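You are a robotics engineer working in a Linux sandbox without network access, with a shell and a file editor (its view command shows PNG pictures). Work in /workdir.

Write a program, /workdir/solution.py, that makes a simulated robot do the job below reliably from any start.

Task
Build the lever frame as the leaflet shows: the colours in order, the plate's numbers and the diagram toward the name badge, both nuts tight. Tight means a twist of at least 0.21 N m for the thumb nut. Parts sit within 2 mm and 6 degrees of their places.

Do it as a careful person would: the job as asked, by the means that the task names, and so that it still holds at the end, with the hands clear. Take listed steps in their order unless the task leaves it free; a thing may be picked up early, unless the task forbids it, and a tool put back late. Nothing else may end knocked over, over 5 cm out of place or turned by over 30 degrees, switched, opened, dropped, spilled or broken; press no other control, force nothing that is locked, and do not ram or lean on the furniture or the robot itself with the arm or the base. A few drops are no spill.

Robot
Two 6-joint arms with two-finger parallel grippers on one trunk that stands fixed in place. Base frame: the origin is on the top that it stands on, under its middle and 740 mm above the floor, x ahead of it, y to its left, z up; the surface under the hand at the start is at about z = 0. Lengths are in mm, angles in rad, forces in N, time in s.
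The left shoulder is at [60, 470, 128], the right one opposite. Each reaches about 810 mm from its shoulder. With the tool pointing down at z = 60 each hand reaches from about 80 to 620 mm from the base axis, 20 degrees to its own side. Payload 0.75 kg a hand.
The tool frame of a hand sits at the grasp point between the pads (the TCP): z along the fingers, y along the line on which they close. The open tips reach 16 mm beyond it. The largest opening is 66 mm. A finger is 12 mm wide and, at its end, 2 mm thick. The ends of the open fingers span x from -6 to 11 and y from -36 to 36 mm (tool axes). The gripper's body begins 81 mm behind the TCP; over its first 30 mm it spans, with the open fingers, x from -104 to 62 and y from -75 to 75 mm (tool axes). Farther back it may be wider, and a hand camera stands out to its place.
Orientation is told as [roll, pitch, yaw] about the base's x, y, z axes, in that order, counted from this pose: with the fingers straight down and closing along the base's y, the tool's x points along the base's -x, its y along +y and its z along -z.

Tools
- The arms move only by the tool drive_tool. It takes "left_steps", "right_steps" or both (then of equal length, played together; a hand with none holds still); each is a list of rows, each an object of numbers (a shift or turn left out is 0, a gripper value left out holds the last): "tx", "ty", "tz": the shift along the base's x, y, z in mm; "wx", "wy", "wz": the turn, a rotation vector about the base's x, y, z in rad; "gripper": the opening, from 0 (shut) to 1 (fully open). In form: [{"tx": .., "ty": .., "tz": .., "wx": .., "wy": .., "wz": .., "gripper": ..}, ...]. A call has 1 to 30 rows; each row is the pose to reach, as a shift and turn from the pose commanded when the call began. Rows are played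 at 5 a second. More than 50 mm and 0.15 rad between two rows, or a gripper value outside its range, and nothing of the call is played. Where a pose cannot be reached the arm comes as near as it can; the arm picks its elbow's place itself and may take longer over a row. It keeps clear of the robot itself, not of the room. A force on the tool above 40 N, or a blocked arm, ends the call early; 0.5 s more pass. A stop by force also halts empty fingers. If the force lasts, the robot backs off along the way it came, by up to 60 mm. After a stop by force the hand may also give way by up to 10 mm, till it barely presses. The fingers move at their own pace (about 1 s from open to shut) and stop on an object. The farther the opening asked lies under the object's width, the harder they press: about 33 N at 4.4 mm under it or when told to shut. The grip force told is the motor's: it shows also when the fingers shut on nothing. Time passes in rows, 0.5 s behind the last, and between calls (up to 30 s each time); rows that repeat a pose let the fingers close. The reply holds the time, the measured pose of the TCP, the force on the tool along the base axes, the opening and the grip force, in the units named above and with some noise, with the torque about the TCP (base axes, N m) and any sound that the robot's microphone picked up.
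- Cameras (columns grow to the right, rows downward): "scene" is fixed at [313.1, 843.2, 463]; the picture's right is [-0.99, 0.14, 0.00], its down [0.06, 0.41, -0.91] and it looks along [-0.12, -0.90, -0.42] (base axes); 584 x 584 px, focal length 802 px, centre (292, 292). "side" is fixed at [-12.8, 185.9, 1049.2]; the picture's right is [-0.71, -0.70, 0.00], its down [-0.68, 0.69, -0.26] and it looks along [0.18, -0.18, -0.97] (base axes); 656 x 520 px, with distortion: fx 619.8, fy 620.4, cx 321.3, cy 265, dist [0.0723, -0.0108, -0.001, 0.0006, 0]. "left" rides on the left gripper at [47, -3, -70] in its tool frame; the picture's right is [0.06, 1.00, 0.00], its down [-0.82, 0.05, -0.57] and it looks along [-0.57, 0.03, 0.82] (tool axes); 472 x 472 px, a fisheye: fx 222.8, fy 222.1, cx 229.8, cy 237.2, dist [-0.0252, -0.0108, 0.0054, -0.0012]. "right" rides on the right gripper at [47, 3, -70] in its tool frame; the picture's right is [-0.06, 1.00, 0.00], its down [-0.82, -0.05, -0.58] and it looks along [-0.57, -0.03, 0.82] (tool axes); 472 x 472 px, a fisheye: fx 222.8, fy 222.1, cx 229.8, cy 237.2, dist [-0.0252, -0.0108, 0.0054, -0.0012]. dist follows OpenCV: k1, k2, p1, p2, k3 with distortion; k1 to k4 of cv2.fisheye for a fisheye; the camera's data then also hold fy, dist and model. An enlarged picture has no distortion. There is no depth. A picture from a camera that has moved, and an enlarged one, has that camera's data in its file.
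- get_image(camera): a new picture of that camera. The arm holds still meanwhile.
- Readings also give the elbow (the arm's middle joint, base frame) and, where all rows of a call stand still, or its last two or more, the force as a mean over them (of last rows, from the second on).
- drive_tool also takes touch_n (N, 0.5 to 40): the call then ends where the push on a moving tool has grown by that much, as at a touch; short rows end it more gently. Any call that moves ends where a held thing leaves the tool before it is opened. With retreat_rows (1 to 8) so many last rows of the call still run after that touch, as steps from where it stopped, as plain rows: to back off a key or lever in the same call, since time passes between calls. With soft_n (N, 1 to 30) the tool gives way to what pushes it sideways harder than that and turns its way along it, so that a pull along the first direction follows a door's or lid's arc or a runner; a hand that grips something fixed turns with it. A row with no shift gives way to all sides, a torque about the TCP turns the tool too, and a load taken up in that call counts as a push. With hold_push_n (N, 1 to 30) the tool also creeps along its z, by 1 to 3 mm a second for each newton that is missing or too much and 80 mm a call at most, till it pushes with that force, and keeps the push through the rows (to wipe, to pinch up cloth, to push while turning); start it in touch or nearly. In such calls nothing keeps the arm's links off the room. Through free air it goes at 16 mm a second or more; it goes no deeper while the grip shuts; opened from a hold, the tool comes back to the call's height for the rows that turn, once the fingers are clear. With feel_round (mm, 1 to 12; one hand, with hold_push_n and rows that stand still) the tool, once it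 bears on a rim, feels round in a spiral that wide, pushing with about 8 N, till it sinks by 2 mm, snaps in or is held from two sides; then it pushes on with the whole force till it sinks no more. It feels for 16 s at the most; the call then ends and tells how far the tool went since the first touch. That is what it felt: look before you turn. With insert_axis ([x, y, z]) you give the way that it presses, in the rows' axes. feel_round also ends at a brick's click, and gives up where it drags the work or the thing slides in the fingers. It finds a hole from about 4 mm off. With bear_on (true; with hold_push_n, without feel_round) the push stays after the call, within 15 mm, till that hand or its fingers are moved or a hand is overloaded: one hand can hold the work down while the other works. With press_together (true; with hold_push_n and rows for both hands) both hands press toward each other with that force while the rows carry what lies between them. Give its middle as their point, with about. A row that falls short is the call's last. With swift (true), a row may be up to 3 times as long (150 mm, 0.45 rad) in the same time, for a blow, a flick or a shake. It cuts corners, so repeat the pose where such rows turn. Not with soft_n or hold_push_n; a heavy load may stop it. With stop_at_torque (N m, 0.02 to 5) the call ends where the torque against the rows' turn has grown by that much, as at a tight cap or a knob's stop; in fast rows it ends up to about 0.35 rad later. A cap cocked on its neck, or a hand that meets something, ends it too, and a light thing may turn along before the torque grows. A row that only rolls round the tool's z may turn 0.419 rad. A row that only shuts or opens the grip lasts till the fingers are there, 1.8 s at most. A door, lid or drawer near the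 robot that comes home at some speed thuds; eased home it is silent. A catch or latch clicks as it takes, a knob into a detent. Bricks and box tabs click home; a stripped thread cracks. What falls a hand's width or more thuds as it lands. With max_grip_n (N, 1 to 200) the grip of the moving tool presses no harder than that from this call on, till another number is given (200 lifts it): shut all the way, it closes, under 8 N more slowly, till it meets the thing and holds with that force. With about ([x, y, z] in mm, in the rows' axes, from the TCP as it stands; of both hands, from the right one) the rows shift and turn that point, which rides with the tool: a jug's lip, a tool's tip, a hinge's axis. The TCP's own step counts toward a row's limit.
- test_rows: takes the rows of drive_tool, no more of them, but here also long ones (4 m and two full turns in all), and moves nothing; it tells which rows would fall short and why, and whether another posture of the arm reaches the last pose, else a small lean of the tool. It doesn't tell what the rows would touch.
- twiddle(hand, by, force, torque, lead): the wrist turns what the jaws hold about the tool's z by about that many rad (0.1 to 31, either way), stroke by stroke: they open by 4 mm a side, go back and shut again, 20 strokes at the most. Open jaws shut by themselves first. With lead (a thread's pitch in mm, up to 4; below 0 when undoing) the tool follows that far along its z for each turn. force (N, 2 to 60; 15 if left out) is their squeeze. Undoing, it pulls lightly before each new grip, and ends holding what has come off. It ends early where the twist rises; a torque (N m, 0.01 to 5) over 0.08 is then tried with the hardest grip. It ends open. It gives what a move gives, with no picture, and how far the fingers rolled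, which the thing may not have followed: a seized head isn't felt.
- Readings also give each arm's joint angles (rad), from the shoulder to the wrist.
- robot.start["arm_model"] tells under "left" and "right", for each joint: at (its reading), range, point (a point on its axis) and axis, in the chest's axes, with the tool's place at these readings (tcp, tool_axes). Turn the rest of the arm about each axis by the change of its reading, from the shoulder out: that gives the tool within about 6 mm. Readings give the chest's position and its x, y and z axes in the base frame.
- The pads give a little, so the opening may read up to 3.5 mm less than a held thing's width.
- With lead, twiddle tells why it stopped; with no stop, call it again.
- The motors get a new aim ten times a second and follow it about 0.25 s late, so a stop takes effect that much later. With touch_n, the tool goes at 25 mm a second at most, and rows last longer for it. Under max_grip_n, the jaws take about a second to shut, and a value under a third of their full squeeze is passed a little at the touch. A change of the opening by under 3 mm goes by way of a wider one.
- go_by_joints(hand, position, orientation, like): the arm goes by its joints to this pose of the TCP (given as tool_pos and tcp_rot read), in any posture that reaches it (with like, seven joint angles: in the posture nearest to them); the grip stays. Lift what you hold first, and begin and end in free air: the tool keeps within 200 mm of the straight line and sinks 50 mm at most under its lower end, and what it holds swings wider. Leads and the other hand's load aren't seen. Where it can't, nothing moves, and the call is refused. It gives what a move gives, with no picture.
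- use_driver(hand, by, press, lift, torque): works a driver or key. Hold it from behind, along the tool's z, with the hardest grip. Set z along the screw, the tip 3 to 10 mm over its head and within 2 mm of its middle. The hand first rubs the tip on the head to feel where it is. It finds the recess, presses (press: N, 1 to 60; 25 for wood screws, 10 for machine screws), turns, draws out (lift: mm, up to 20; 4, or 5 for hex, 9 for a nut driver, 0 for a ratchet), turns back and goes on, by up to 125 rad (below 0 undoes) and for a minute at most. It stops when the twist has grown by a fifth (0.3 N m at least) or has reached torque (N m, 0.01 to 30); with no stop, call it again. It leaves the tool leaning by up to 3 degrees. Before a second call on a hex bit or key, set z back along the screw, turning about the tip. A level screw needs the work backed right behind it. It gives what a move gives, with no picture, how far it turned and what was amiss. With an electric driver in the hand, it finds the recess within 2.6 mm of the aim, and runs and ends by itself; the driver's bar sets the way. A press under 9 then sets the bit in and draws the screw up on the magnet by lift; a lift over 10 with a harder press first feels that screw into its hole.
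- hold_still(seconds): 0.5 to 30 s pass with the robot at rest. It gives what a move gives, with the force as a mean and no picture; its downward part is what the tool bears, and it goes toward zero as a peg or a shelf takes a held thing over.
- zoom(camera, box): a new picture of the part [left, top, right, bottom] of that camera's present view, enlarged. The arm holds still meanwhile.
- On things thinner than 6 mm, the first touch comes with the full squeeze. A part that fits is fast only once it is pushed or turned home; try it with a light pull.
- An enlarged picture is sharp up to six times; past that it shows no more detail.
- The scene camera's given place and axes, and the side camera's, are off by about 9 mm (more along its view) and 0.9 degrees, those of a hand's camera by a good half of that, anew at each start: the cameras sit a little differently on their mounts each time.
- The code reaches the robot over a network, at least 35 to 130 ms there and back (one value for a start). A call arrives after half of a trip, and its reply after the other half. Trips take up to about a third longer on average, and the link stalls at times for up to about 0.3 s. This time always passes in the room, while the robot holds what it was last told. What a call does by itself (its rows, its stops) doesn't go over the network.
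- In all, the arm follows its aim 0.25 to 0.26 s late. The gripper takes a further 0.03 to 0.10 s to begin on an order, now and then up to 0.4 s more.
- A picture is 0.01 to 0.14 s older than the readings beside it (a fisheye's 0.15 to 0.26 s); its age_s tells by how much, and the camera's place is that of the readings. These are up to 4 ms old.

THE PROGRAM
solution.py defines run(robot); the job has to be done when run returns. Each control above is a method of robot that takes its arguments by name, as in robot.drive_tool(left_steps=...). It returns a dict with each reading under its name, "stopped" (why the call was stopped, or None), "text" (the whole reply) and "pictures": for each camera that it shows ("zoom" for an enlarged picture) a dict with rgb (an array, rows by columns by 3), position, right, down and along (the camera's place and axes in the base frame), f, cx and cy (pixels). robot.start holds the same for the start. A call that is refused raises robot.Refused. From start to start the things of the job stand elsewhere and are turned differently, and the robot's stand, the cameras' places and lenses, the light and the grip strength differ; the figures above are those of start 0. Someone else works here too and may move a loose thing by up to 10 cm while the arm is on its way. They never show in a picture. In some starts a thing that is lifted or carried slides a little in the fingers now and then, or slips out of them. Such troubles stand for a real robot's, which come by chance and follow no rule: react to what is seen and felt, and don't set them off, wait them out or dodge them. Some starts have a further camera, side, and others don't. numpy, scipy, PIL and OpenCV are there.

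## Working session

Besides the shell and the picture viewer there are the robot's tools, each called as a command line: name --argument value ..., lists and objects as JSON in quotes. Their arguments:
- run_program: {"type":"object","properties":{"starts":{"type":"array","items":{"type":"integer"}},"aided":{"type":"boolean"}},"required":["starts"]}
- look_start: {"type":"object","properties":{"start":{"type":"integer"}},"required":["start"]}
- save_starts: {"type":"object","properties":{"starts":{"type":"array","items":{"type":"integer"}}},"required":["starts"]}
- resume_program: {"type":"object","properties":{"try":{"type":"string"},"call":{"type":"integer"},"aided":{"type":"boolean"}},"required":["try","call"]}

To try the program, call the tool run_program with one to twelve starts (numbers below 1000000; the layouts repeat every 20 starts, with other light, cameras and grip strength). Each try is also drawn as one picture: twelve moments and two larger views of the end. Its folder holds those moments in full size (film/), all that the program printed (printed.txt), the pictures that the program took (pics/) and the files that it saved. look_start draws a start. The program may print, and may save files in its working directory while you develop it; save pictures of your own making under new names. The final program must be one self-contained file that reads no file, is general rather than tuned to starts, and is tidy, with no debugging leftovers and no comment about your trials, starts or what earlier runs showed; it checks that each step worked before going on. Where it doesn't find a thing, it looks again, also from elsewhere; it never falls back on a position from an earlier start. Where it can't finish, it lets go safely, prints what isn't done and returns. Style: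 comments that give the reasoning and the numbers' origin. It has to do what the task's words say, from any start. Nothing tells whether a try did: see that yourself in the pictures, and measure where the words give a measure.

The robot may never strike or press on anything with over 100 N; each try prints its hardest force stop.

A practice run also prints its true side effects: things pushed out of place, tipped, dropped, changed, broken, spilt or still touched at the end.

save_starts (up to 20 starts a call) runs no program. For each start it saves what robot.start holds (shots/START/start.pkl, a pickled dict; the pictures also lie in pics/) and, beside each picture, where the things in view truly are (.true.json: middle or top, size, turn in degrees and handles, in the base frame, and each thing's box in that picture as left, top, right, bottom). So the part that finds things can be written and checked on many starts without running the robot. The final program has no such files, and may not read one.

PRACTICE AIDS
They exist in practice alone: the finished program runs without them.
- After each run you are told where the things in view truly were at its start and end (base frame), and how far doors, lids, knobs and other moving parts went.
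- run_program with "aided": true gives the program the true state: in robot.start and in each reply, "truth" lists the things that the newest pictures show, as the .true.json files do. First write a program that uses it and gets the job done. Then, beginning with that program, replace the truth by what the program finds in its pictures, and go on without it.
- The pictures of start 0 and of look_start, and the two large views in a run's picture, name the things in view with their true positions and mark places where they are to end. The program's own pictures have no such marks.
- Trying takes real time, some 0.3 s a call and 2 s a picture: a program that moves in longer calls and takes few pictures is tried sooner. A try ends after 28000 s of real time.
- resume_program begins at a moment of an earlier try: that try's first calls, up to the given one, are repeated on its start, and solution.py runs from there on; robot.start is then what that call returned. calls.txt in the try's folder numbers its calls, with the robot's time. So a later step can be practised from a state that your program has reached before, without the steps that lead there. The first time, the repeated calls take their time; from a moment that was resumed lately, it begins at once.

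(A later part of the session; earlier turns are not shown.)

```bash
cd /workdir && cat src/p5_watch.py
```

```text
# ----------------------------------------------------------------------------------------------
# Finding the parts, and keeping an eye on them
# ----------------------------------------------------------------------------------------------

# The leaflet's levers 1 to 6, and their paint's red, green and blue as a share of the table's.
PAINTS = {"yellow": (1.03, 0.85, 0.19), "red": (0.80, 0.25, 0.22), "blue": (0.33, 0.43, 0.70),
          "black": (0.30, 0.30, 0.32), "brown": (0.58, 0.40, 0.27), "white": (0.95, 0.96, 0.97)}
# Steel, brass and green paint: the ranges of their shades' red less green and blue less green.
TINTS = {PILLAR: ((-0.12, 0.13), (-0.16, 0.2)), NUT: ((0.05, 0.5), (-1.7, -0.5)),
         PLATE: ((-0.42, -0.06), (-0.2, 0.1)), DIAGRAM: ((-9, 9), (-9, 9))}
# How a fallen part may lie: its tilt in degrees, and the height of its lowest point. 10 mm will do
# for the table, a board or the base's slab; the others are the pillars', studs' and levers' tops.
LIES = {LEVER: [(0, 10), (25, 10), (65, 5), (90, 10), (115, 5)],
        PILLAR: [(0, 10), (45, 10), (90, 10), (90, 32)],
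        NUT: [(0, 10), (45, 10), (90, 10), (135, 10), (180, 10), (0, 60), (180, 60)],
        PLATE: [(0, 10), (20, 10), (55, 10), (90, 10), (160, 10), (180, 10), (0, 60), (20, 60),
                (0, 139)],
        DIAGRAM: [(0, 10), (45, 10), (90, 10)]}
# Where a hand looks from: mm from the middle of what it looks at, and its yaw. The fingers hide a
# third of the view, and another third each time.
LOOKOUTS = [(25, 0, 0), (-30, 0, 0), (0, 45, -1.1), (0, -45, 1.1), (75, 0, 0)]


def level(place, z):
    return standing(place[0, 3], place[1, 3], z, yaw_of(place))


def at_rest(view, shape, seen, z, within):
    """A pose as seen, less the picture's errors if that leaves it upright, or at height z as well.

    A picture tells the distance worst, so the shape gets to z along the line of sight."""
    if tilt_of(seen) > min(0.07, 2 / np.abs(shape.hull[:, :2]).max()):
        return seen
    middle = apply(seen, shape.middle)
    sight, rise = middle - view.camera[:3, 3], z - seen[2, 3]
    if abs(rise) < within:
        middle = middle + sight * rise / min(sight[2], -0.5 * np.linalg.norm(sight))
    return standing(*middle, yaw_of(seen)) @ pose(-shape.middle)


def surroundings(points, place, margin=8):
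    """A box round a part's points. Enlarged more than this, rounded edges are too broad to find."""
    low, high = points.min(0), points.max(0)
    x, y = ((min(low[i], -16) - margin, max(high[i], 16) + margin) for i in (0, 1))
    return corners(place, x, y, (low[2], high[2]))


def size_of(shape):
    return np.ptp(shape.hull, axis=0).max() / 2


def doubt(shape, sideways, height, tilt):
    """The spread for a fit. A shape's yaw shows in its ends being off; a pillar shows none."""
    yaw = {PILLAR: 0.001, NUT: 0.12}.get(shape, 0.4 * sideways / np.abs(shape.hull[:, :2]).max())
    return np.array([sideways, sideways, height, tilt, tilt, yaw])


def refit(views, shape, guess, spread, blockers, pivot=(0, 0, 0), floor=0):
    """A shape's fit near guess, or five times as far off if it fits clearly better there.

    The rounded edges' highlights look like the shape farther away, so it must stay over floor."""
    seen = fit(views, shape, guess, spread, blockers, pivot)
    if seen.support < 0.85:
        farther = fit(views, shape, guess, 5 * spread, blockers, pivot)
        if farther.support > seen.support + 0.08 and heights(shape, farther.pose).min() > floor - 4:
            say('   wide', round(seen.support, 2), round(farther.support, 2))
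            return farther
    return seen


def unlike(part, shades):
    """How far these shades (see View) are from a part's own colour; under 1 they can be it."""
    if part.shape is LEVER:
        paint = np.log(np.add(PAINTS[part.name.split()[0]], 0.06))
        hue, off = paint - paint.mean(), shades - paint
        # Cameras and light make a paint more or less vivid, and shadows change its brightness more
        # than its hue. The two nearest paints are 0.47 apart.
        off = off - np.clip(off @ hue / (hue @ hue), -0.2, 0.3)[..., None] * hue
        return np.linalg.norm(off - 0.7 * off.mean(-1, keepdims=True), axis=-1) / 0.23
    low, high = np.transpose(TINTS[part.shape])
    return (np.abs(2 * (shades[..., ::2] - shades[..., 1:2]) - low - high) / (high - low)).max(-1)


def shade_at(view, spots, blockers):
    """The median shade of those of the spots that show; NaN if they are few."""
    solids, pixels = np.concatenate([blockers, view.blockers]), view.pixels(spots)
    shown = view.shows(spots, pixels) & ~hidden(view.camera[:3, 3], spots, solids)
    columns, rows = pixels[shown].round().astype(int).T
    return np.median(view.shades[rows, columns], 0) if len(rows) >= 12 else np.full(3, np.nan)


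def looks_like(view, part, place, blockers):
    """Whether the part's own colour shows there. By its edges, an empty rim could be a pillar."""
    if part.shape is LEVER:                     # its bare handle hides some of the paint
        blockers = np.concatenate([LEVER.solids_at(place)[2:], blockers])
    if part.shape is PLATE:                     # one of the four margins of its slots is of brass
        solids, margins = np.concatenate([PLATE.solids_at(place), blockers]), []
        for y, z in itertools.product((-19, 19), (0, PLATE_TOP)):
            spots = apply(place, np.linspace((-90, y, z), (90, y, z)))
            _, green, blue = shade_at(view, spots, solids)
            if np.isfinite(green):
                margins.append((green - blue > 0.4) == (y < 0 < z))
        if not margins or not all(margins):
            return False
    return unlike(part, shade_at(view, apply(place, part.shape.core), blockers)) < 1


def ways_to_lie(shape):
    """Poses in which a fallen shape may come to rest, with its painted middle over the origin."""
    rests = []
    for tilt, floor in LIES[shape]:
        for side in range(1 if shape in ROUND_SHAPES or tilt % 180 == 0 else 4):
            rest = pose(turn=(0, np.radians(tilt), 0)) @ standing(0, 0, 0, side * QUARTER)
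            z = heights(shape, rest)
            if np.ptp(z) < 170:                 # nothing is higher for it to lean on
                rests.append(pose((*-apply(rest, shape.core.mean(0))[:2], floor - z.min())) @ rest)
    return rests


class Watch(Bench):
    def __init__(self, robot):
        super().__init__(robot)
        # Till a part is seen, its pose only says where to begin looking: the base is in front of
        # the robot, the levers' board on the left and the fittings' board on the right.
        left, right = (standing(x, y, BOARD_TOP, -QUARTER) for x, y in ((265, 320), (225, -285)))
        self.base = Part("base", BASE, standing(280, 45, 0, -QUARTER))
        self.levers = [Part(f"{paint} lever", LEVER, left) for paint in PAINTS]
        self.pillars = [Part("pillar", PILLAR, right) for _ in range(2)]
        self.nuts = [Part("nut", NUT, right) for _ in range(2)]
        self.plate, self.diagram = Part("plate", PLATE, right), Part("diagram", DIAGRAM, right)
        self.parts = self.levers + self.pillars + self.nuts + [self.plate, self.diagram]

    def look(self, arm, points=None):
        view, other = arm.look(points), self.other(arm)
        hand = hand_shape(round(other.gap)).solids_at(other.pose)
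        view.blockers = np.concatenate([view.blockers, hand])
        return view

    def base_in(self, view):
        """The base's best fit in a view from above, wherever it stands within 110 mm."""
        yaws = yaw_of(self.base.pose) + np.radians(np.arange(-30, 31, 5))
        rests = [standing(0, 0, z) for z in (-12, 12)]      # an arm not yet calibrated errs as much
        shape = FRAME if self.plate.fitted else BASE
        places = Search(view, shape, NOTHING).anywhere(rests, yaws, self.base.pose[:2, 3], 110)
        guesses = distinct(places, shape, 4) or [self.base.pose]
        for spread in ([6, 6, 12, 0.06, 0.06, 0.03], [2, 2, 3, 0.01, 0.01, 0.005]):
            fits = [fit([view], shape, guess, spread, starts=2) for guess in guesses]
            best = max(fits, key=lambda seen: seen.count)
            # The sockets look alike, so the best fit may be off by some of them.
            guesses = [best.pose @ pose((x, 0, 0)) for x in range(-60, 61, 30)]
        return best

    def survey(self):
        """Calibrates both arms on the base, which each of them looks at from four sides or more."""
        fingers, sightings = [], []
        for arm in self.arms:
            self.park(arm)
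            shape = fingers_shape(arm.gap)
            shape.solids = NOTHING
            view = View(arm.look().lens, arm.told_mount)
            seen = fit([view], shape, np.eye(4), [5, 4, 7, 0.008, 0.008, 0.008])
            seen.pose = inverse(arm.told_mount) @ seen.pose
            arm.mount = inverse(seen.pose)
            fingers.append(seen)
        for arm, side in zip(self.arms, (1, -1)):
            own = []
            for x, y, z, yaw in ((300, 130, 210, 0), (270, 70, 150, -1.57), (290, 0, 150, 0),
                                 (220, 40, 180, 0.79), (240, 90, 200, -0.6), (310, 30, 200, 0.4)):
                if len(own) < 4:
                    arm.move(hand_at(x, 20 + side * y, z, side * yaw), rest=2)
                    view = arm.look()
                    seen = self.base_in(view)
                    seen.pose = inverse(view.camera) @ seen.pose
                    if seen.support > 0.7:
                        own.append((arm, arm.joints, seen))
            self.park(arm)
            if len(own) < 3:
                raise Trouble(f"the {arm.side} hand does not see the base")
            sightings += own
        self.base.pose, misfits = calibrate(self.arms, fingers, sightings)
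        say('survey', np.round(misfits.max(), 1), [round(float(f.support), 2) for f in fingers + [s[2] for s in sightings]], np.round(xyzw(self.base.pose), 1))
        if misfits.max() > 6:                   # a false sighting; true ones stay within 3 sigmas
            del sightings[misfits.argmax()]
            self.base.pose, misfits = calibrate(self.arms, fingers, sightings)
        if misfits.max() > 6:
            raise Trouble("the views of the base disagree")
        self.known.append(self.base)

    def lookouts(self, middle):
        """Takes an empty hand to one place after another over this spot, and then all over the
        table, and yields it and the middle of what it sees. At 205 mm it passes over everything."""
        elsewhere = [np.array([x, y]) for x in (170, 350) for y in range(-400, 401, 160)]
        elsewhere.sort(key=lambda spot: np.linalg.norm(spot - middle))
        tours = [(middle, lookout) for lookout in LOOKOUTS]
        tours += [(spot, LOOKOUTS[0]) for spot in elsewhere]
        for spot, (x, y, yaw) in tours:
            tool = hand_at(max(spot[0] + x, 190), spot[1] + y, 205, yaw)
            for arm in self.arms[::1 if spot[1] > 0 else -1]:
                if not self.load(arm) and arm.reaches(tool):
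                    self.park(self.other(arm))
                    if self.room(arm, tool, WIDEST) > 10:
                        self.travel(arm, tool, WIDEST)
                        yield arm, spot
                        break

    def vacant(self, shape, place):
        """Whether a shape could be there: not in the room of a known thing, and not in mid-air."""
        on_base = np.abs(apply(inverse(self.base.pose) @ place, shape.hull)) < BASE.hull.max(0)
        if heights(shape, place).min() > PLATE_REST + 8 and not on_base[:, :2].all(1).any():
            return False
        core = apply(place, 0.8 * shape.hull + 0.2 * shape.middle)
        solids = np.concatenate([self.blockers(), LEAFLET.solids, TRUNK.solids])
        return (solids[..., :3] @ core.T + solids[..., 3:] < 0).all(1).any(0).mean() < 0.1

    def which(self, view, parts, place, fallen=False):
        """The one of these parts, all of one shape, that this pose in the view can be."""
        parts = [part for part in parts if part not in self.known]
        if parts and (fallen or parts[0].shape is LEVER):
            blockers = self.blockers()
            parts = [part for part in parts if looks_like(view, part, place, blockers)]
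        return parts[0] if parts and self.vacant(parts[0].shape, place) else None

    def guesses(self, view, middle, parts, fallen):
        """Likely poses in a whole view of these parts, all of one shape."""
        shape, blockers = parts[0].shape, np.concatenate([self.blockers(), LEAFLET.solids])
        step = 5 if shape in (PLATE, DIAGRAM) else 10
        if fallen:
            colours = np.min([unlike(part, view.shades) for part in parts], 0)
            search, yaws = Search(view, shape, blockers, colours), np.arange(0, 360, step)
            places = search.anywhere(ways_to_lie(shape), np.radians(yaws), middle, 175)
            places = distinct(places, shape, 30) + [part.pose for part in parts]
            places = in_order(map(search.any_way, places))
        else:                                   # on the boards, all parts face the robot
            rests = [standing(0, 0, PLATE_REST if shape is PLATE else BOARD_TOP)]
            yaws = np.arange(-130, -49, step)
            places = Search(view, shape, blockers).anywhere(rests, np.radians(yaws), middle, 175)
        return distinct(places, shape, 8 + 2 * len(parts),
                        lambda place: self.which(view, parts, place, fallen))

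    def spot(self, arm, view, middle, parts, fallen):
        """Poses of these parts, all of one shape, that are guessed in the whole view and borne out
        by an enlarged one; the best come first."""
        shape, blockers = parts[0].shape, self.blockers()
        spread = doubt(shape, 3, 3, min(0.1, 6 / size_of(shape)) if fallen else 0.005)
        fits = [fit([view], shape, guess, spread, blockers, shape.middle, starts=2)
                for guess in self.guesses(view, middle, parts, fallen)]
        tried, proved = [], []
        for guess in sorted(fits, key=lambda guess: -guess.score):
            if (guess.support > 0.45 and len(tried) < len(parts) + (4 if fallen else 2)
                    and all(apart(guess.pose, other, shape) for other in tried)
                    and self.which(view, parts, guess.pose, fallen)):
                tried.append(guess.pose)
                close = self.look(arm, surroundings(shape.hull, guess.pose))
                seen = fit([close], shape, guess.pose, spread * [0.6, 0.6, 1, 1, 1, 1], blockers,
                           shape.middle)
                say('   spot', parts[0].name.split()[-1], int(fallen), round(guess.support, 2), round(guess.count), '->', round(seen.support, 2), round(seen.weakest, 2), round(seen.count), np.round(xyzw(seen.pose)))
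                # Along the rim of a board or of a sheet, a shape's edges fit one way only.
                if seen.weakest > 0.42 and seen.count > 30:
                    proved.append(seen)
        return [seen.pose for seen in sorted(proved, key=lambda seen: -seen.support)]

    def examine(self, shape, place):
        """One picture tells badly how high a fallen part lies, how it leans and which way round it
        is; four from different sides tell it well. Returns its pose, if they show it."""
        pivot, blockers = shape.middle, self.blockers()
        views = [self.look(arm, surroundings(shape.hull, place, max(14, 45 - size_of(shape))))
                 for arm, _ in itertools.islice(self.lookouts(apply(place, pivot)[:2]), 4)]
        spread, best = doubt(shape, 5, 5, min(0.13, 8 / size_of(shape))), Fit(place)
        turned = standing(0, 0, 0, np.pi)
        if shape is NUT:
            turned = pose((0, 0, 2 * pivot[2]), (np.pi, 0, 0))
        for turn, share in ((np.eye(4), 1), (turned, 1), (np.eye(4), 0.5), (turned, 0.5)):
            joint = fit(views, shape, best.pose @ turn, share * spread, blockers, pivot).pose
            # The camera's poses are half a mm off each, so the edges are counted view by view.
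            each = [fit([view], shape, joint, doubt(shape, 0.6, 0.6, 0.004), blockers, pivot, 1)
                    for view in views]
            seen = Fit(joint, sum(one.shown for one in each), sum(one.count for one in each))
            say('     examine', round(seen.support, 2), round(seen.score), np.round(xyzw(seen.pose)), round(np.degrees(tilt_of(seen.pose))))
            if seen.score > best.score and heights(shape, seen.pose).min() > -3.5:
                best = seen
        return at_rest(views[0], shape, best.pose, 0, 0) if best.support > 0.6 else None

    def note(self, view, parts, place):
        part = self.which(view, parts, place)
        if part:
            say('FOUND', part.name, np.round(xyzw(place), 1))
            part.carrier, part.pose, part.fell = None, place, False
            self.known.append(part)

    def find(self, parts, others=()):
        """Looks till these parts are found, and five times for the others, which may lie hidden."""
        missing = [part for part in dict.fromkeys([*parts, *others]) if part not in self.known]
        if not missing:
            return
        for k, (arm, middle) in enumerate(self.lookouts(missing[0].pose[:2, 3])):
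            view, doubtful = self.look(arm), []
            # The big shapes go first, since they hide others. A part that is not known to have
            # fallen gets two looks as an upright one, before any way of lying counts.
            shapes = (DIAGRAM, PLATE, LEVER, PILLAR, NUT)
            for fallen, shape in itertools.product((False, True), shapes):
                alike = [part for part in missing if part.shape is shape and part not in self.known
                         and (part.fell == fallen or fallen and k >= 2)]
                for place in self.spot(arm, view, middle, alike, fallen) if alike else []:
                    if fallen:
                        doubtful.append((alike, place))
                    else:
                        z = PLATE_REST if shape is PLATE else BOARD_TOP
                        self.note(view, alike, at_rest(view, shape, place, z, 12))
            for alike, place in doubtful[:4]:
                if self.which(view, alike, place):
                    place = self.examine(alike[0].shape, place)
                    if place is not None:
                        self.note(view, alike, place)
            missing = [part for part in missing
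                       if part not in self.known and (part in parts or k < 4)]
            if not missing:
                return
        raise Lost("not found: " + ", ".join(part.name for part in missing))

    def find_base(self):
        for arm, _ in self.lookouts(self.base.pose[:2, 3]):
            seen = self.base_in(self.look(arm))
            say('BASE', round(seen.support, 2), np.round(xyzw(seen.pose), 1))
            if seen.support > 0.6:
                self.base.pose = level(seen.pose, 0)
                return self.known.append(self.base)
        raise Lost("not found: base")

    def forget(self, part, fell=False):
        part.goes_with(None)
        part.fell, part.fitted = fell or tilt_of(part.pose) > 0.1, False
        self.known.remove(part)

    def miss(self, part, why):
        self.forget(part)
        raise Trouble(f"the {part.name} {why}")

    def glance(self, arm, part):
        """A close look at a part that nothing holds. Notes where it is, and returns the fit."""
        close = self.look(arm, surroundings(part.shape.hull, part.pose))
        spread = doubt(part.shape, 2, 1.5, 0.003 if tilt_of(part.pose) < 0.01 else 0.015)
        seen = refit([close], part.shape, part.pose, spread, self.blockers(part))
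        say('check', part.name, round(seen.support, 2), np.round(xyzw(inverse(part.pose) @ seen.pose), 1))
        if seen.support > 0.55:
            # From above, the height of a tall thing is seen badly, and hardly matters.
            within = {LEVER: 4.5, DIAGRAM: 9}.get(part.shape, 2.5)
            part.pose = at_rest(close, part.shape, seen.pose, part.pose[2, 3], within)
        return seen

    def locate_base(self, views, near):
        """Notes where the base is; the fit is to be best near this point."""
        guess, pivot = level(self.base.pose, 0), apply(inverse(self.base.pose), near) * [1, 1, 0]
        spread, blockers = np.array([1.5, 1.5, 1, 0.003, 0.003, 0.006]), self.blockers(self.base)
        if self.plate.fitted:
            # So little of the base shows now that its shadow can pass for its end. The plate's
            # edges rule that out, but with 0.8 mm of play they are only good for a first fit.
            others = self.blockers(self.base, self.plate)
            guess = refit(views, FRAME, guess, spread, others, pivot).pose
            seen = fit(views, BASE, guess, spread / 3, blockers, pivot, starts=1)
        else:
            seen = refit(views, BASE, guess, spread, blockers, pivot)
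        say('   base', round(seen.support, 2), round(seen.shown), np.round(xyzw(inverse(self.base.pose) @ seen.pose), 1))
        if seen.shown < 40:                     # the plate can hide nearly all of it
            return
        if seen.support < 0.45:
            self.miss(self.base, "is not where it was")
        self.base.pose = seen.pose

    def sight(self, arm, mark=None, eye=None):
        """Notes how the held part sits in the fingers and, given a point of it, where the base is.

        eye: the hand that looks, if it is the other one."""
        part, eye = self.load(arm), eye or arm
        # The part can slide on the pads and swing about the line between them, but little else.
        across = np.abs(part.local[1, :3]) > 0.7
        spread = np.r_[np.where(across, 0.4, 1.0), np.where(across, 0.03, 0.007)]
        if part.shape in ROUND_SHAPES:
            spread[5] = doubt(part.shape, 1, 1, 1)[5]
        if eye is not arm:                      # the errors of two arms add up
            spread *= 2
        pads = apply(inverse(part.local), (PAD_X, 0, TIPS - 3))
        hull = part.shape.hull
        for margin in (8, 35):
            points = surroundings(hull[hull[:, 2] < 40] if eye is arm else hull, part.pose, margin)
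            if mark is not None:
                points = np.vstack([points, corners(self.base.pose @ pose(mark), *[span(8)] * 3)])
            close = self.look(eye, points)
            seen = refit([close], part.shape, part.pose, spread, self.blockers(part), pads)
            say('sight', part.name, round(seen.support, 2), np.round(xyzw(inverse(part.pose) @ seen.pose), 1), arm.gap)
            if seen.support > 0.5:
                part.pose = seen.pose
                if mark is not None:
                    self.locate_base([close, self.look(eye)], part.pose[:3, 3])
                return
        part.fell = True
        raise Trouble(f"the {part.name} is not seen in the fingers")

    def height(self, part, place=None):
        """How high the highest point of a part's foot is on the base."""
        foot = part.shape.hull * [1, 1, 0]
        place = part.pose if place is None else place
        return apply(inverse(self.base.pose) @ place, foot)[:, 2].max()

    def confirm(self, eye, part, seat, within):
        """Looks whether a part that was let go sits at seat. Returns how much higher it is."""
        close = self.look(eye, surroundings(part.shape.hull, self.base.pose @ seat))
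        self.locate_base([close, self.look(eye)], part.pose[:3, 3])
        place, spread = self.base.pose @ seat, doubt(part.shape, 0.5, 2, 0)
        spread[3:5] = np.minimum(1 / np.abs(part.shape.hull[:, 1::-1]).max(0), 0.02)
        seen = refit([close], part.shape, place, spread, self.blockers(part), floor=place[2, 3])
        off = apply(inverse(place), seen.pose[:3, 3])
        say('CONFIRM', part.name, round(seen.support, 2), np.round(xyzw(inverse(place) @ seen.pose), 1), round(self.height(part, seen.pose) - seat[2, 3], 1))
        if seen.support < 0.5:
            self.miss(part, "is not seen in its place")
        if self.height(part, seen.pose) > seat[2, 3] + within or np.linalg.norm(off[:2]) > 3:
            part.pose = seen.pose
            raise Trouble(f"the {part.name} does not sit in its place")
        part.carrier, part.local = self.base, seat
        return off[2]

    def threaded(self, plate):
        """Whether some of the levers stand in the plate's slots."""
        place = inverse(self.base.pose) @ plate.pose
        return (np.hypot(place[0, 3], place[1, 3] - ROW_Y) < 12 and abs(yaw_of(place)) < 0.1
                and PLATE_Z - 5 < heights(PLATE, place).min() < HANDLE_TOP - 3)

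    def check_frame(self):
        """A blow can shift the base and, till the plate holds them, tip the levers over."""
        fitted = [lever for lever in self.levers if lever.fitted and not self.threaded(self.plate)]
        middle = apply(self.base.pose, (0, ROW_Y, 0))
        for arm, _ in itertools.islice(self.lookouts(middle[:2]), 1):
            self.locate_base([self.look(arm)], middle)
            for lever in fitted:
                close = self.look(arm, surroundings(LEVER.hull, lever.pose))
                spread = doubt(LEVER, 1.5, 1.5, 0.01)
                seen = fit([close], LEVER, lever.pose, spread, self.blockers(lever))
                say('STANDS', lever.name, round(seen.support, 2), round(seen.shown))
                if seen.shown > 30 and seen.support < 0.5:
                    self.forget(lever, fell=True)
        knocked = [lever.name for lever in fitted if not lever.fitted]
        if knocked:
            raise Trouble("knocked out of place: " + ", ".join(knocked))
```

```bash
cd /workdir && cat src/p3_arm.py
```

```text
# ----------------------------------------------------------------------------------------------
# An arm: its readings are some degrees off and its joints stick, and this layer hides both
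# ----------------------------------------------------------------------------------------------

JOINTS = [0, 1, 3, 4, 5, 6]     # the readings list seven joints, but the third never moves
WIDEST = 66.0                   # the gripper's largest opening
TIPS = 16.0                     # how far the fingertips reach beyond the TCP
PAD_X = 3.7                     # the middle of the fingertips, in tool axes
STRAIGHT = 0.2                  # the elbow's angle at the longest reach
FOLDED = 2.45                   # with the elbow bent further, the hand may meet its own upper arm
BLOCKED = 20.0                  # N: in free air the joints' friction reads as 17 at the most
POINTING_DOWN = np.diag([-1.0, 1.0, -1.0, 1.0])
# In tool axes: the description's figures, with the decimals that the cameras' data give.
CAMERA_PLACES = {"left": (47.25, -2.85, -70), "right": (47.25, 2.85, -70)}
# A joint stays this far (rad) behind its aim, whichever way it goes: measured by going to and fro.
# The shoulder's lag, and its droop under the arm's weight, grow with the reach: here for 400 mm.
FRICTION_LAG = np.array([2.5, 11.5, 5.5, 1.5, 2.0, 1.0]) / 1000
DROOP = np.array([0, -35, 0, 0, 0, 0]) / 1000
# Roughly the mm that the fingertips go for one rad of each joint.
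LEVERAGE = np.array([500, 500, 350, 190, 190, 50])


class Trouble(Exception):
    """A step did not work; the message says what was seen or felt."""


class Lost(Trouble):
    """A thing was not found, though the hands looked all over the table."""


def hand_at(x, y, z, yaw=0.0):
    """Fingers down; at yaw 0 they close along y and the camera is on the robot's side."""
    return standing(x, y, z, yaw) @ POINTING_DOWN


def roll_of(tool):
    """How far the hand is turned about the vertical, whatever its lean."""
    m = tool @ POINTING_DOWN
    return np.arctan2(m[1, 0] - m[0, 1], m[0, 0] + m[1, 1])


def line(a, b, pace, turn=0.11):
    """Hand poses from a (left out) to b, pace mm and turn rad apart at the most.

    The wrist's roll has an end, so the hand never turns through the yaw of 180 degrees."""
    rolls = roll_of(a), roll_of(b)
    a, b = (moved(m, (0, 0, 0, 0, 0, -roll)) for m, roll in zip((a, b), rolls))
    step, roll = difference(b, a), rolls[1] - rolls[0]
    angle = np.hypot(roll, np.linalg.norm(step[3:]))
    count = int(np.ceil(max(np.linalg.norm(step[:3]) / pace, angle / turn, 1)))
    return [moved(moved(a, step * t), (0, 0, 0, 0, 0, rolls[0] + roll * t))
            for t in np.arange(1, count + 1) / count]


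def camera_of(picture):
    return from_axes(picture["right"], picture["down"], picture["along"], picture["position"])


class Arm:
    """All poses that go in and out are true ones, as far as offsets and mount are known."""

    def __init__(self, robot, side):
        self.robot, self.side = robot, side
        model, chest = robot.start["arm_model"][side], np.array(robot.start["chest position"])
        self.home = np.array(model["at"])[JOINTS]
        self.points = np.array(model["point"])[JOINTS] + chest
        self.axes = unit(np.array(model["axis"])[JOINTS])
        self.limits = np.array(model["range"])[JOINTS]
        self.home_tool = from_axes(*model["tool_axes"], model["tcp"] + chest)
        self.offsets = np.zeros(6)      # true joint angles less read ones
        self.joints = self.home         # as read
        self.bias = np.zeros(3)
        reply = robot.hold_still(seconds=0.5)
        self.note(reply)
        self.lens = robot.get_image(camera=side)["pictures"][side]
        self.mount = self.told_mount = inverse(self.read) @ camera_of(self.lens)    # in tool axes
        # The hand's position is read with a steady error of a mm or so, but the camera's is not.
        self.bias = self.read[:3, :3] @ (CAMERA_PLACES[side] - self.told_mount[:3, 3])
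        self.told_mount[:3, 3] = CAMERA_PLACES[side]
        self.note(reply)
        # The pose last commanded: at first the hand is told to point down, and sags from that.
        self.aim = hand_at(*self.read[:3, 3])
        if np.linalg.norm(difference(self.aim, self.read)) > 0.05:
            self.aim = self.read
        self.heading = np.zeros(6)      # the way each joint went last
        self.sag, self.drag = np.zeros(6), np.zeros(6)      # what is learned beyond droop and lag
        self.sag = self.solve(self.aim, self.joints) - self.joints - self.lead(self.joints)
        self.usual_sag = self.sag
        self.goal = self.joints         # where the last move was to end

    def forward(self, joints):
        """The tool's pose at these joint angles, and how it changes with each of them."""
        m, axes, points = np.eye(4), [], []
        for axis, point, angle in zip(self.axes, self.points, joints - self.home):
            axes.append(m[:3, :3] @ axis)
            points.append(apply(m, point))
            m = m @ pose(point, axis * angle) @ pose(-point)
        m = m @ self.home_tool
        return m, np.vstack([np.cross(axes, m[:3, 3] - points).T, np.transpose(axes)])

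    def solve(self, target, joints):
        for _ in range(40):
            m, rates = self.forward(joints)
            step = np.linalg.lstsq(rates, difference(target, m), rcond=None)[0]
            size = np.abs(step).max()
            joints = joints + step * min(1, 0.3 / max(size, 1e-9))
            if size < 1e-4:
                return joints
        raise Trouble(f"the {self.side} arm cannot reach {np.round(target[:3, 3])}")

    def posture(self, target, margin):
        """The joint angles for this pose in the usual posture, if they keep margin from their ends.

        A straight elbow or wrist cannot move the hand every way, so that counts as an end."""
        joints = self.home
        try:
            for step in line(self.home_tool, target, 400, 0.8):
                joints = self.solve(step, joints)
        except Trouble:
            return None
        joints = joints - self.offsets
        spare = np.r_[joints - self.limits[:, 0], self.limits[:, 1] - joints,
                      (joints[2] - STRAIGHT) / 3.5, (joints[4] - 0.15) / 3]
        return joints if spare.min() > margin and abs(joints[3]) < 1.7 - margin else None

    def reaches(self, target):
        """Whether the hand gets there, with room for small corrections. Near a roll of half a turn,
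        one of those would send it round the other way."""
        joints = self.posture(target, 0.1)
        if joints is None or abs(roll_of(target)) > 2.8:
            return False
        if joints[2] < FOLDED:
            return True
        aim = self.forward(joints + self.lead(joints))[0]
        rows = [self.row(raised(aim, z)) for z in (100, -10)]          # 10 mm lower, to be sure
        return "short" not in self.robot.test_rows(**{self.side + "_steps": rows})["text"]

    def row(self, aim):
        return dict(zip(("tx", "ty", "tz", "wx", "wy", "wz"), difference(aim, self.aim).tolist()))

    def follow(self, read, joints):
        """The pose is told more finely than the joint angles, so it corrects them where it can."""
        self.read, self.joints = read, joints
        with contextlib.suppress(Trouble):
            self.joints = self.solve(read, joints)

    def note(self, reply):
        roll, pitch, yaw = reply[self.side + "_tcp_rot"]
        read = (standing(*(reply[self.side + "_tool_pos"] - self.bias), yaw)
                @ pose(turn=(0, pitch, 0)) @ pose(turn=(roll, 0, 0)) @ POINTING_DOWN)
        self.follow(read, np.array(reply[self.side + "_joint angles"])[JOINTS])
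        self.gap = reply[self.side + "_finger_gap"]
        self.force = np.linalg.norm(reply[self.side + "_ft_force"])
        self.torque = reply[self.side + "_ft_torque"][2]       # about the vertical

    @property
    def pose(self):
        return self.forward(self.joints + self.offsets)[0]

    def lead(self, joints):
        """How far each joint's aim must lie from these angles for it to come to rest on them."""
        wrist = apply(self.forward(joints)[0], (0, 0, -110))
        reach = np.linalg.norm((wrist - self.points[1])[:2]) / 400
        lag = FRICTION_LAG * [1, reach, 1, 1, 1, 1] + self.drag
        return self.sag + DROOP * reach + lag * self.heading

    def play(self, aims, grip=None, squeeze=200):
        """Sets the fingers' opening, then sends the aims; a long step takes several rows."""
        path = [self.aim]
        for aim in aims:
            path += line(path[-1], aim, 48, 0.14)
        path = path[grip is None:]              # a first row at rest waits for the fingers
        while path:
            some, path, options = path[:30], path[30:], {}
            rows = [self.row(aim) for aim in some]
            if grip is not None:
                rows[0]["gripper"], options["max_grip_n"] = min(grip / WIDEST, 1.0), squeeze
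            reply = self.robot.drive_tool(**{self.side + "_steps": rows}, **options)
            gap = self.gap if grip is None else 0
            self.note(reply)
            self.aim, grip = some[-1], None
            behind = difference(self.aim, self.read)
            short = np.linalg.norm(behind[:3]) > 45 or np.linalg.norm(behind[3:]) > 0.25
            if reply["stopped"] or short:
                self.lose_aim()
                raise Trouble(f"the {self.side} arm: {reply['stopped'] or 'it fell short'}")
            if self.gap < gap - 3:
                raise Trouble(f"the {self.side} hand's load has turned or slipped")

    def lose_aim(self):
        """After the robot has moved by itself its aim is not known; it lies near the reading."""
        self.aim, self.goal = self.read, self.joints
        self.heading = np.zeros(6)
        self.sag = self.usual_sag = self.sag - self.lead(self.joints)

    def move(self, *targets, pace=35, grip=None, touching=False, rest=1):
        """Straight lines through the targets, at pace mm a row.

        Each joint's aim leads by its friction lag. What lag is left at the end is learned, unless
        the hand is touching something: then it is the push (about 1 N a mm)."""
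        joints, aims = (self.goal if touching else self.joints), []
        here = self.forward(joints + self.offsets)[0]
        for target in targets:
            steps = line(here, target, pace)
            for step in steps:
                before = joints
                joints = self.solve(step, joints + self.offsets) - self.offsets
                going = np.abs(joints - before) * LEVERAGE * len(steps) > 0.25
                self.heading = np.where(going, np.sign(joints - before), self.heading)
                aims.append(self.forward(joints + self.lead(joints))[0])
            if pace > 15 and target is not targets[-1]:
                aims.append(aims[-1])           # at speed the arm would cut the corner
            here = target
        self.goal = joints
        self.play(aims + aims[-1:] * rest, grip)
        if touching:
            return
        missed = self.goal - self.joints        # part of it is chance, so only part is made up for
        if pace > 10:
            self.sag, self.drag = self.sag + 0.5 * missed, 0.5 * self.drag
        else:
            self.sag = self.sag + 0.4 * missed
            self.drag = (self.drag + 0.4 * missed * self.heading).clip(-FRICTION_LAG, FRICTION_LAG)
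        # No joint sags by 1 degree more than usual: that much is an error in the aim as noted here.
        excess = self.sag - np.clip(self.sag, self.usual_sag - 0.017, self.usual_sag + 0.017)
        if excess.any():
            self.sag = self.sag - excess
            self.aim = self.forward(self.solve(self.aim, self.joints) - excess)[0]

    def settle(self, target, within=0.7, point=(0, 0, TIPS), height=1.5, turn=0.015, tries=8):
        """Corrects till this point of the tool is where target puts it: sideways, and in height."""
        for _ in range(tries):
            tool, rates = self.forward(self.joints + self.offsets)
            off = apply(target, point) - apply(tool, point)
            if self.force > BLOCKED:
                return
            if np.abs(difference(target, tool)[3:]).max() > turn:
                self.move(target, pace=10)
            elif np.linalg.norm(off[:2]) > within or abs(off[2]) > height:
                # The wrist joints only move in jumps, so the big joints take up the rest; and the
                # shoulder, which jumps too, is left alone if the others keep the height.
                rates = rates[:3, :3] + np.cross(rates[3:, :3].T, tool[:3, :3] @ point).T
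                change = np.zeros(6)
                change[[0, 2]] = np.linalg.lstsq(rates[:2, [0, 2]], off[:2], rcond=None)[0]
                if abs(off[2] - rates[2] @ change[:3]) > 0.8 * height:
                    change[:3] = np.linalg.solve(rates, off)
                self.move(self.forward(self.joints + self.offsets + change)[0], pace=10)
            else:
                return

    def twist(self, target, grip=None, squeeze=200):
        """Turns the hand on the spot, with no lead for friction: gripping again and again shakes
        the joints loose, and they would creep by all of the lead."""
        self.heading, aims = np.zeros(6), []
        for step in line(self.forward(self.goal + self.offsets)[0], target, 5, 0.135):
            self.goal = self.solve(step, self.goal + self.offsets) - self.offsets
            aims.append(self.forward(self.goal + self.lead(self.goal))[0])
        self.play(aims, grip, squeeze)

    def grip(self, opening):
        """Opens or shuts the fingers where they are."""
        self.play([self.aim], opening)

    def look(self, points=None):
        """A view from the hand's camera: the whole picture, or enlarged to hold these points."""
        if points is None:
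            picture = self.robot.get_image(camera=self.side)["pictures"][self.side]
        else:
            pixels = lens_pixels(self.lens, apply(inverse(self.pose @ self.mount), points))
            size = self.lens["rgb"].shape[0]
            low = np.clip(pixels.min(0) - 4, 0, size - 40)
            high = np.clip(pixels.max(0) + 4, low + 40, size)
            box = [int(edge) for edge in (*low, *high)]
            picture = self.robot.zoom(camera=self.side, box=box)["pictures"]["zoom"]
        # The arm may creep after a move; the camera's data say where it has got to.
        self.follow(camera_of(picture) @ inverse(self.told_mount), self.joints)
        tool = self.pose
        return View(picture, tool @ self.mount, fingers_shape(self.gap).solids_at(tool))


def corners(place, x, y, z):
    return apply(place, [(a, b, c) for a in x for b in y for c in z])


def calibrate(arms, fingers, sightings):
    """Finds each arm's joint offsets and camera mount, and the base's pose, from what they saw.

    fingers: for each arm, its fingers' fit in camera axes. sightings: (arm, its joints, the base's
    fit in camera axes). Returns the base's pose and each sighting's misfit, in sigmas."""
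    # What to expect of the offsets (rad) and of the mount (mm, rad), from the robot's description.
    spread = np.tile([0.03, 0.01, 0.01, 0.05, 0.05, 0.05, 5, 5, 7, 0.007, 0.007, 0.007], len(arms))
    arm, joints, seen = sightings[0]
    first = arm.forward(joints + arm.offsets)[0] @ arm.mount @ seen.pose

    def take(x):
        for arm, own in zip(arms, (x[3:] * spread).reshape(-1, 12)):
            arm.offsets, arm.mount = own[:6], moved(arm.told_mount, own[6:])
        return standing(first[0, 3] + x[0], first[1, 3] + x[1], 0, yaw_of(first) + x[2] / 100)

    def misfit(seen, expected):
        # Beyond the picture's own error, the arm bends and the model errs by 0.3 mm and 0.1 degree.
        doubt = np.linalg.inv(seen.information + 1e-3 * np.eye(6))
        doubt += np.diag([0.3] * 3 + [0.0017] * 3) ** 2
        error = difference(inverse(seen.pose) @ expected, np.eye(4))
        return np.linalg.solve(np.linalg.cholesky(doubt), error)

    def misfits(x):
        base = take(x)
        of_base = [misfit(seen, inverse(arm.forward(joints + arm.offsets)[0] @ arm.mount) @ base)
                   for arm, joints, seen in sightings]
        of_fingers = [misfit(seen, inverse(arm.mount)) for arm, seen in zip(arms, fingers)]
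        return np.concatenate(of_base + of_fingers + [x[3:]])

    best = least_squares(misfits, np.zeros(3 + len(spread)), x_scale="jac", ftol=1e-4)
    return take(best.x), np.linalg.norm(best.fun[:6 * len(sightings)].reshape(-1, 6), axis=1)
```

```bash
cd /workdir && ls runs | tail -14 && grep -n "survey\|TROUBLE\|Fitted" runs/039_start69/printed.txt | cut -c1-200 | head -60; cat lg.sh; cat ff.py
```

```text
038_start60
038_start61
039_start62
039_start63
039_start64
039_start65
039_start66
039_start67
039_start68
039_start69
039_start70
039_start71
039_start72
039_start73
1:Fitted: the yellow lever
2:Fitted: the red lever
3:Fitted: the blue lever
4:Fitted: the black lever
5:Fitted: the brown lever
6:Fitted: the white lever
7:Fitted: the left pillar
11:Fitted: the right pillar
13:Fitted: the plate
14:Fitted: the left nut
#!/bin/bash
# lg.sh RUN from to : log lines between these calls
f=runs/$1/say.txt; [ -f $f ] || f=runs/$1/printed.txt
awk -v a=$2 -v b=$3 '/^\[[0-9]+ /{n=substr($1,2)+0; if(n>=a&&n<=b) print}' $f | sed 's/(the readings are from after the stop)//; s/; the commanded pose is now the measured one//; s/array//' | cut -c1-${W:-200}
"""ff.py RUN side from to: every drive of one hand, with force"""
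from dev import *
r=Run(sys.argv[1]); s=sys.argv[2]; a,b=int(sys.argv[3]),int(sys.argv[4]); mv={m['n']:m for m in r.moves if m['side']==s}
for n,name,k,o in r.replies:
    if a<=n<=b and name=='drive_tool' and (n in mv or k or o['stopped']):
        m=mv.get(n); print(n,np.round(o[s+'_tool_pos']),np.degrees(o[s+'_tcp_rot']).round(),o[s+'_finger_gap'],'F',np.round(o[s+'_ft_force']),f"true {m['tool'][:3,3].round()} off {m['off'][:3].round(1)}" if m else '',(o['stopped'] or '')[:30])
```

```bash
cd /workdir && W=170 ./lg.sh 039_start69 0 30 | grep -i "survey\|mount" ; W=150 ./lg.sh 039_start69 225 300 | head -120; python3 ff.py 039_start69 right 245 262
```

```text
[26 45s] survey 3.5 [0.97, 0.95, 0.96, 0.95, 0.97, 0.96, 0.96, 0.96, 0.96, 0.96] [282.5 37.7 0. 0. 0. -95.7]
[229 306s] over [ 0.2 0.4 75. -0.3 -0.1 29.2]
[231 308s] sight pillar 0.74 [ 0.5 -0.3 -0.3 -0.4 -0.6 -0. ] 16.0
[231 308s] PAST 72.0 0 [ 0.3 0.3 65.6 -0.1 -1. 29.1] -6.3
[233 311s] sight pillar 0.76 [ 0.1 -0.1 0.1 0.1 -0.1 -0. ] 15.9
[233 311s] PAST 57.5 0 [ 0.4 -0.1 52.3 0. -0.5 29.1] -5.1
[238 316s]  base 0.71 150 [ 0.5 0.2 0.2 -0.2 0. 0. ]
[238 316s] CONFIRM pillar 0.7 [ 0.2 0.1 -0.1 -0.3 -0.3 0. ] -0.1
[238 316s] STEP set_pillar pillar
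[238 316s]  way 15 1
[239 320s]  way 15 1
[241 323s] check pillar 0.74 [-2.7 0.4 -1.7 0.3 0.1 -0. ]
[245 328s] gap 16.7 [-0.6 -0.3 -0.4 -0. -0. 0.3]
[247 331s]  way 15 1
[250 335s] sight pillar 0.81 [-0.3 0.2 -1.3 -0.3 -0.6 -0. ] 16.6
[251 335s]  base 0.83 158 [-2.8 -1.3 -0.2 0.2 -0. 0.1]
[253 338s] over [ 0.2 0.3 74.9 0. -0.1 -119.5]
[255 341s]  wide 0.51 0.79
[255 341s] sight pillar 0.79 [ 1.3 -2.2 0.7 -6.3 -3.9 0. ] 16.0
[255 341s] PAST 72.0 0 [ 2.2 1.7 70.6 -7.1 3.5 -119.7] -0.4
[257 346s] sight pillar 0.82 [ 0.4 -0.9 0.8 -3. -1.1 0. ] 15.9
[257 346s] PAST 72.0 2.5 [ 3.5 2.8 71.9 -2.4 2.1 -119.8] 0.3
[260 349s] sight pillar 0.75 [-0. 0.2 -0.1 0.2 -0.1 -0. ] 15.9
[261 349s]  base 0.85 173 [-0.9 0.3 0.3 0.1 0.1 0. ]
[266 356s] over [ 0.1 -0.4 75.1 0.2 -0.1 -119.8]
[268 358s] sight pillar 0.76 [ 0.4 -0.9 0.2 -2.4 -1. 0. ] 15.9
[268 358s] PAST 72.0 0 [ 4.7 1.7 71.6 -1.8 1.3 -119.8] -0.2
[270 364s] sight pillar 0.78 [-0. 0. -0.3 -0.5 -0.4 -0. ] 15.9
[270 364s] PAST 72.0 2.5 [ 5.4 2.1 71.5 -0.1 -0.1 -119.6] -0.5
[273 366s] sight pillar 0.7 [-0. 0.1 -0. 0.1 -0. -0. ] 15.9
[274 366s]  base 0.81 194 [-0.2 -0.3 -0.2 -0. 0. 0. ]
[276 370s] over [ -0.1 0.3 75. -0. -0. -119.7]
[278 372s] sight pillar 0.76 [ 0.2 -0.4 0.1 -1. -0.4 0. ] 15.9
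[278 372s] PAST 72.0 0 [ 5.3 2.1 71.6 -0.7 0.5 -119.8] -0.3
[280 378s] sight pillar 0.78 [ 0.1 -0.1 0.2 0.1 -0. 0. ] 15.9
[280 378s] PAST 72.0 2.5 [ 4.5 1.8 72.  0.4 -0.6 -119.4] 0.1
[283 381s] sight pillar 0.75 [-0. 0. 0. 0. 0. 0.] 15.9
[284 381s]  base 0.84 196 [-0.4 0. 0.2 0. -0. 0. ]
[291 389s] over [ -0.3 -0.1 75.3 -0.1 0.2 -120.1]
[293 391s] sight pillar 0.77 [ 0.3 -0.6 0.1 -1.6 -0.9 0. ] 15.9
[293 391s] PAST 72.0 0 [ 4.5 1.4 71.6 -1.4 1. -120.1] -0.2
[295 397s] sight pillar 0.77 [ 0. -0.1 0.1 0.2 0. 0. ] 15.9
[295 397s] PAST 72.0 2.5 [ 4.8 1.6 72.1 0.6 -0.7 -119.9] 0.2
[298 400s] sight pillar 0.76 [-0. 0.1 -0.1 -0. -0. -0. ] 15.9
[299 400s]  base 0.85 202 [ 0.1 -0. -0.1 -0. 0. 0. ]
245 [ 207. -215.   38.] [ 2. -0.  9.] 16.7 F [-1. -2. -1.]  
246 [ 207. -216.   54.] [ 2. -0.  9.] 16.7 F [-0.  0. -2.] true [ 209. -224.   51.] off [-0.2 -1.   0.1] 
247 [ 206. -214.   70.] [ 2. -0.  9.] 16.7 F [-0.  0. -3.] true [ 209. -222.   66.] off [-0.7  0.6 -0.1] 
248 [251. -56. 137.] [ 1. -3. 85.] 16.6 F [-2. -3. -1.] true [255. -65. 134.] off [0.6 1.3 0.7] 
249 [251. -58. 125.] [ 1. -2. 85.] 16.6 F [ 0. -0.  1.] true [254. -66. 122.] off [ 0.1 -0.1  0.7] 
252 [248. -67. 107.] [ 1. -3. 85.] 16.6 F [ 2.  4. -1.] true [252. -75. 104.] off [-0.7  0.6 -1.3] 
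253 [248. -67. 108.] [ 1. -3. 85.] 16.6 F [ 2.  4. -0.] true [252. -75. 105.] off [-0.3  0.2 -0.1] 
254 [250. -65. 103.] [ 1. -4. 84.] 16.0 F [1. 2. 7.] true [254. -74. 100.] off [1.4 1.9 5.4] 
256 [250. -68. 105.] [  1. -11.  84.] 15.9 F [-2. -4.  8.] true [253. -76. 101.] off [0.4 1.2 6.1] 
258 [249. -70. 112.] [  1. -14.  84.] 15.9 F [ 1.  4. -0.] true [252. -78. 107.] off [-0.1 -0.4  0.1] 
259 [249. -57. 127.] [  1. -14.  84.] 15.9 F [-2. -3. -1.] true [251. -65. 122.] off [-1.8  0.7  0.6] 
262 [250. -70. 110.] [  1. -14.  84.] 15.9 F [ 1.  5. -0.] true [253. -78. 105.] off [ 0.6 -1.5  0.5] 
```

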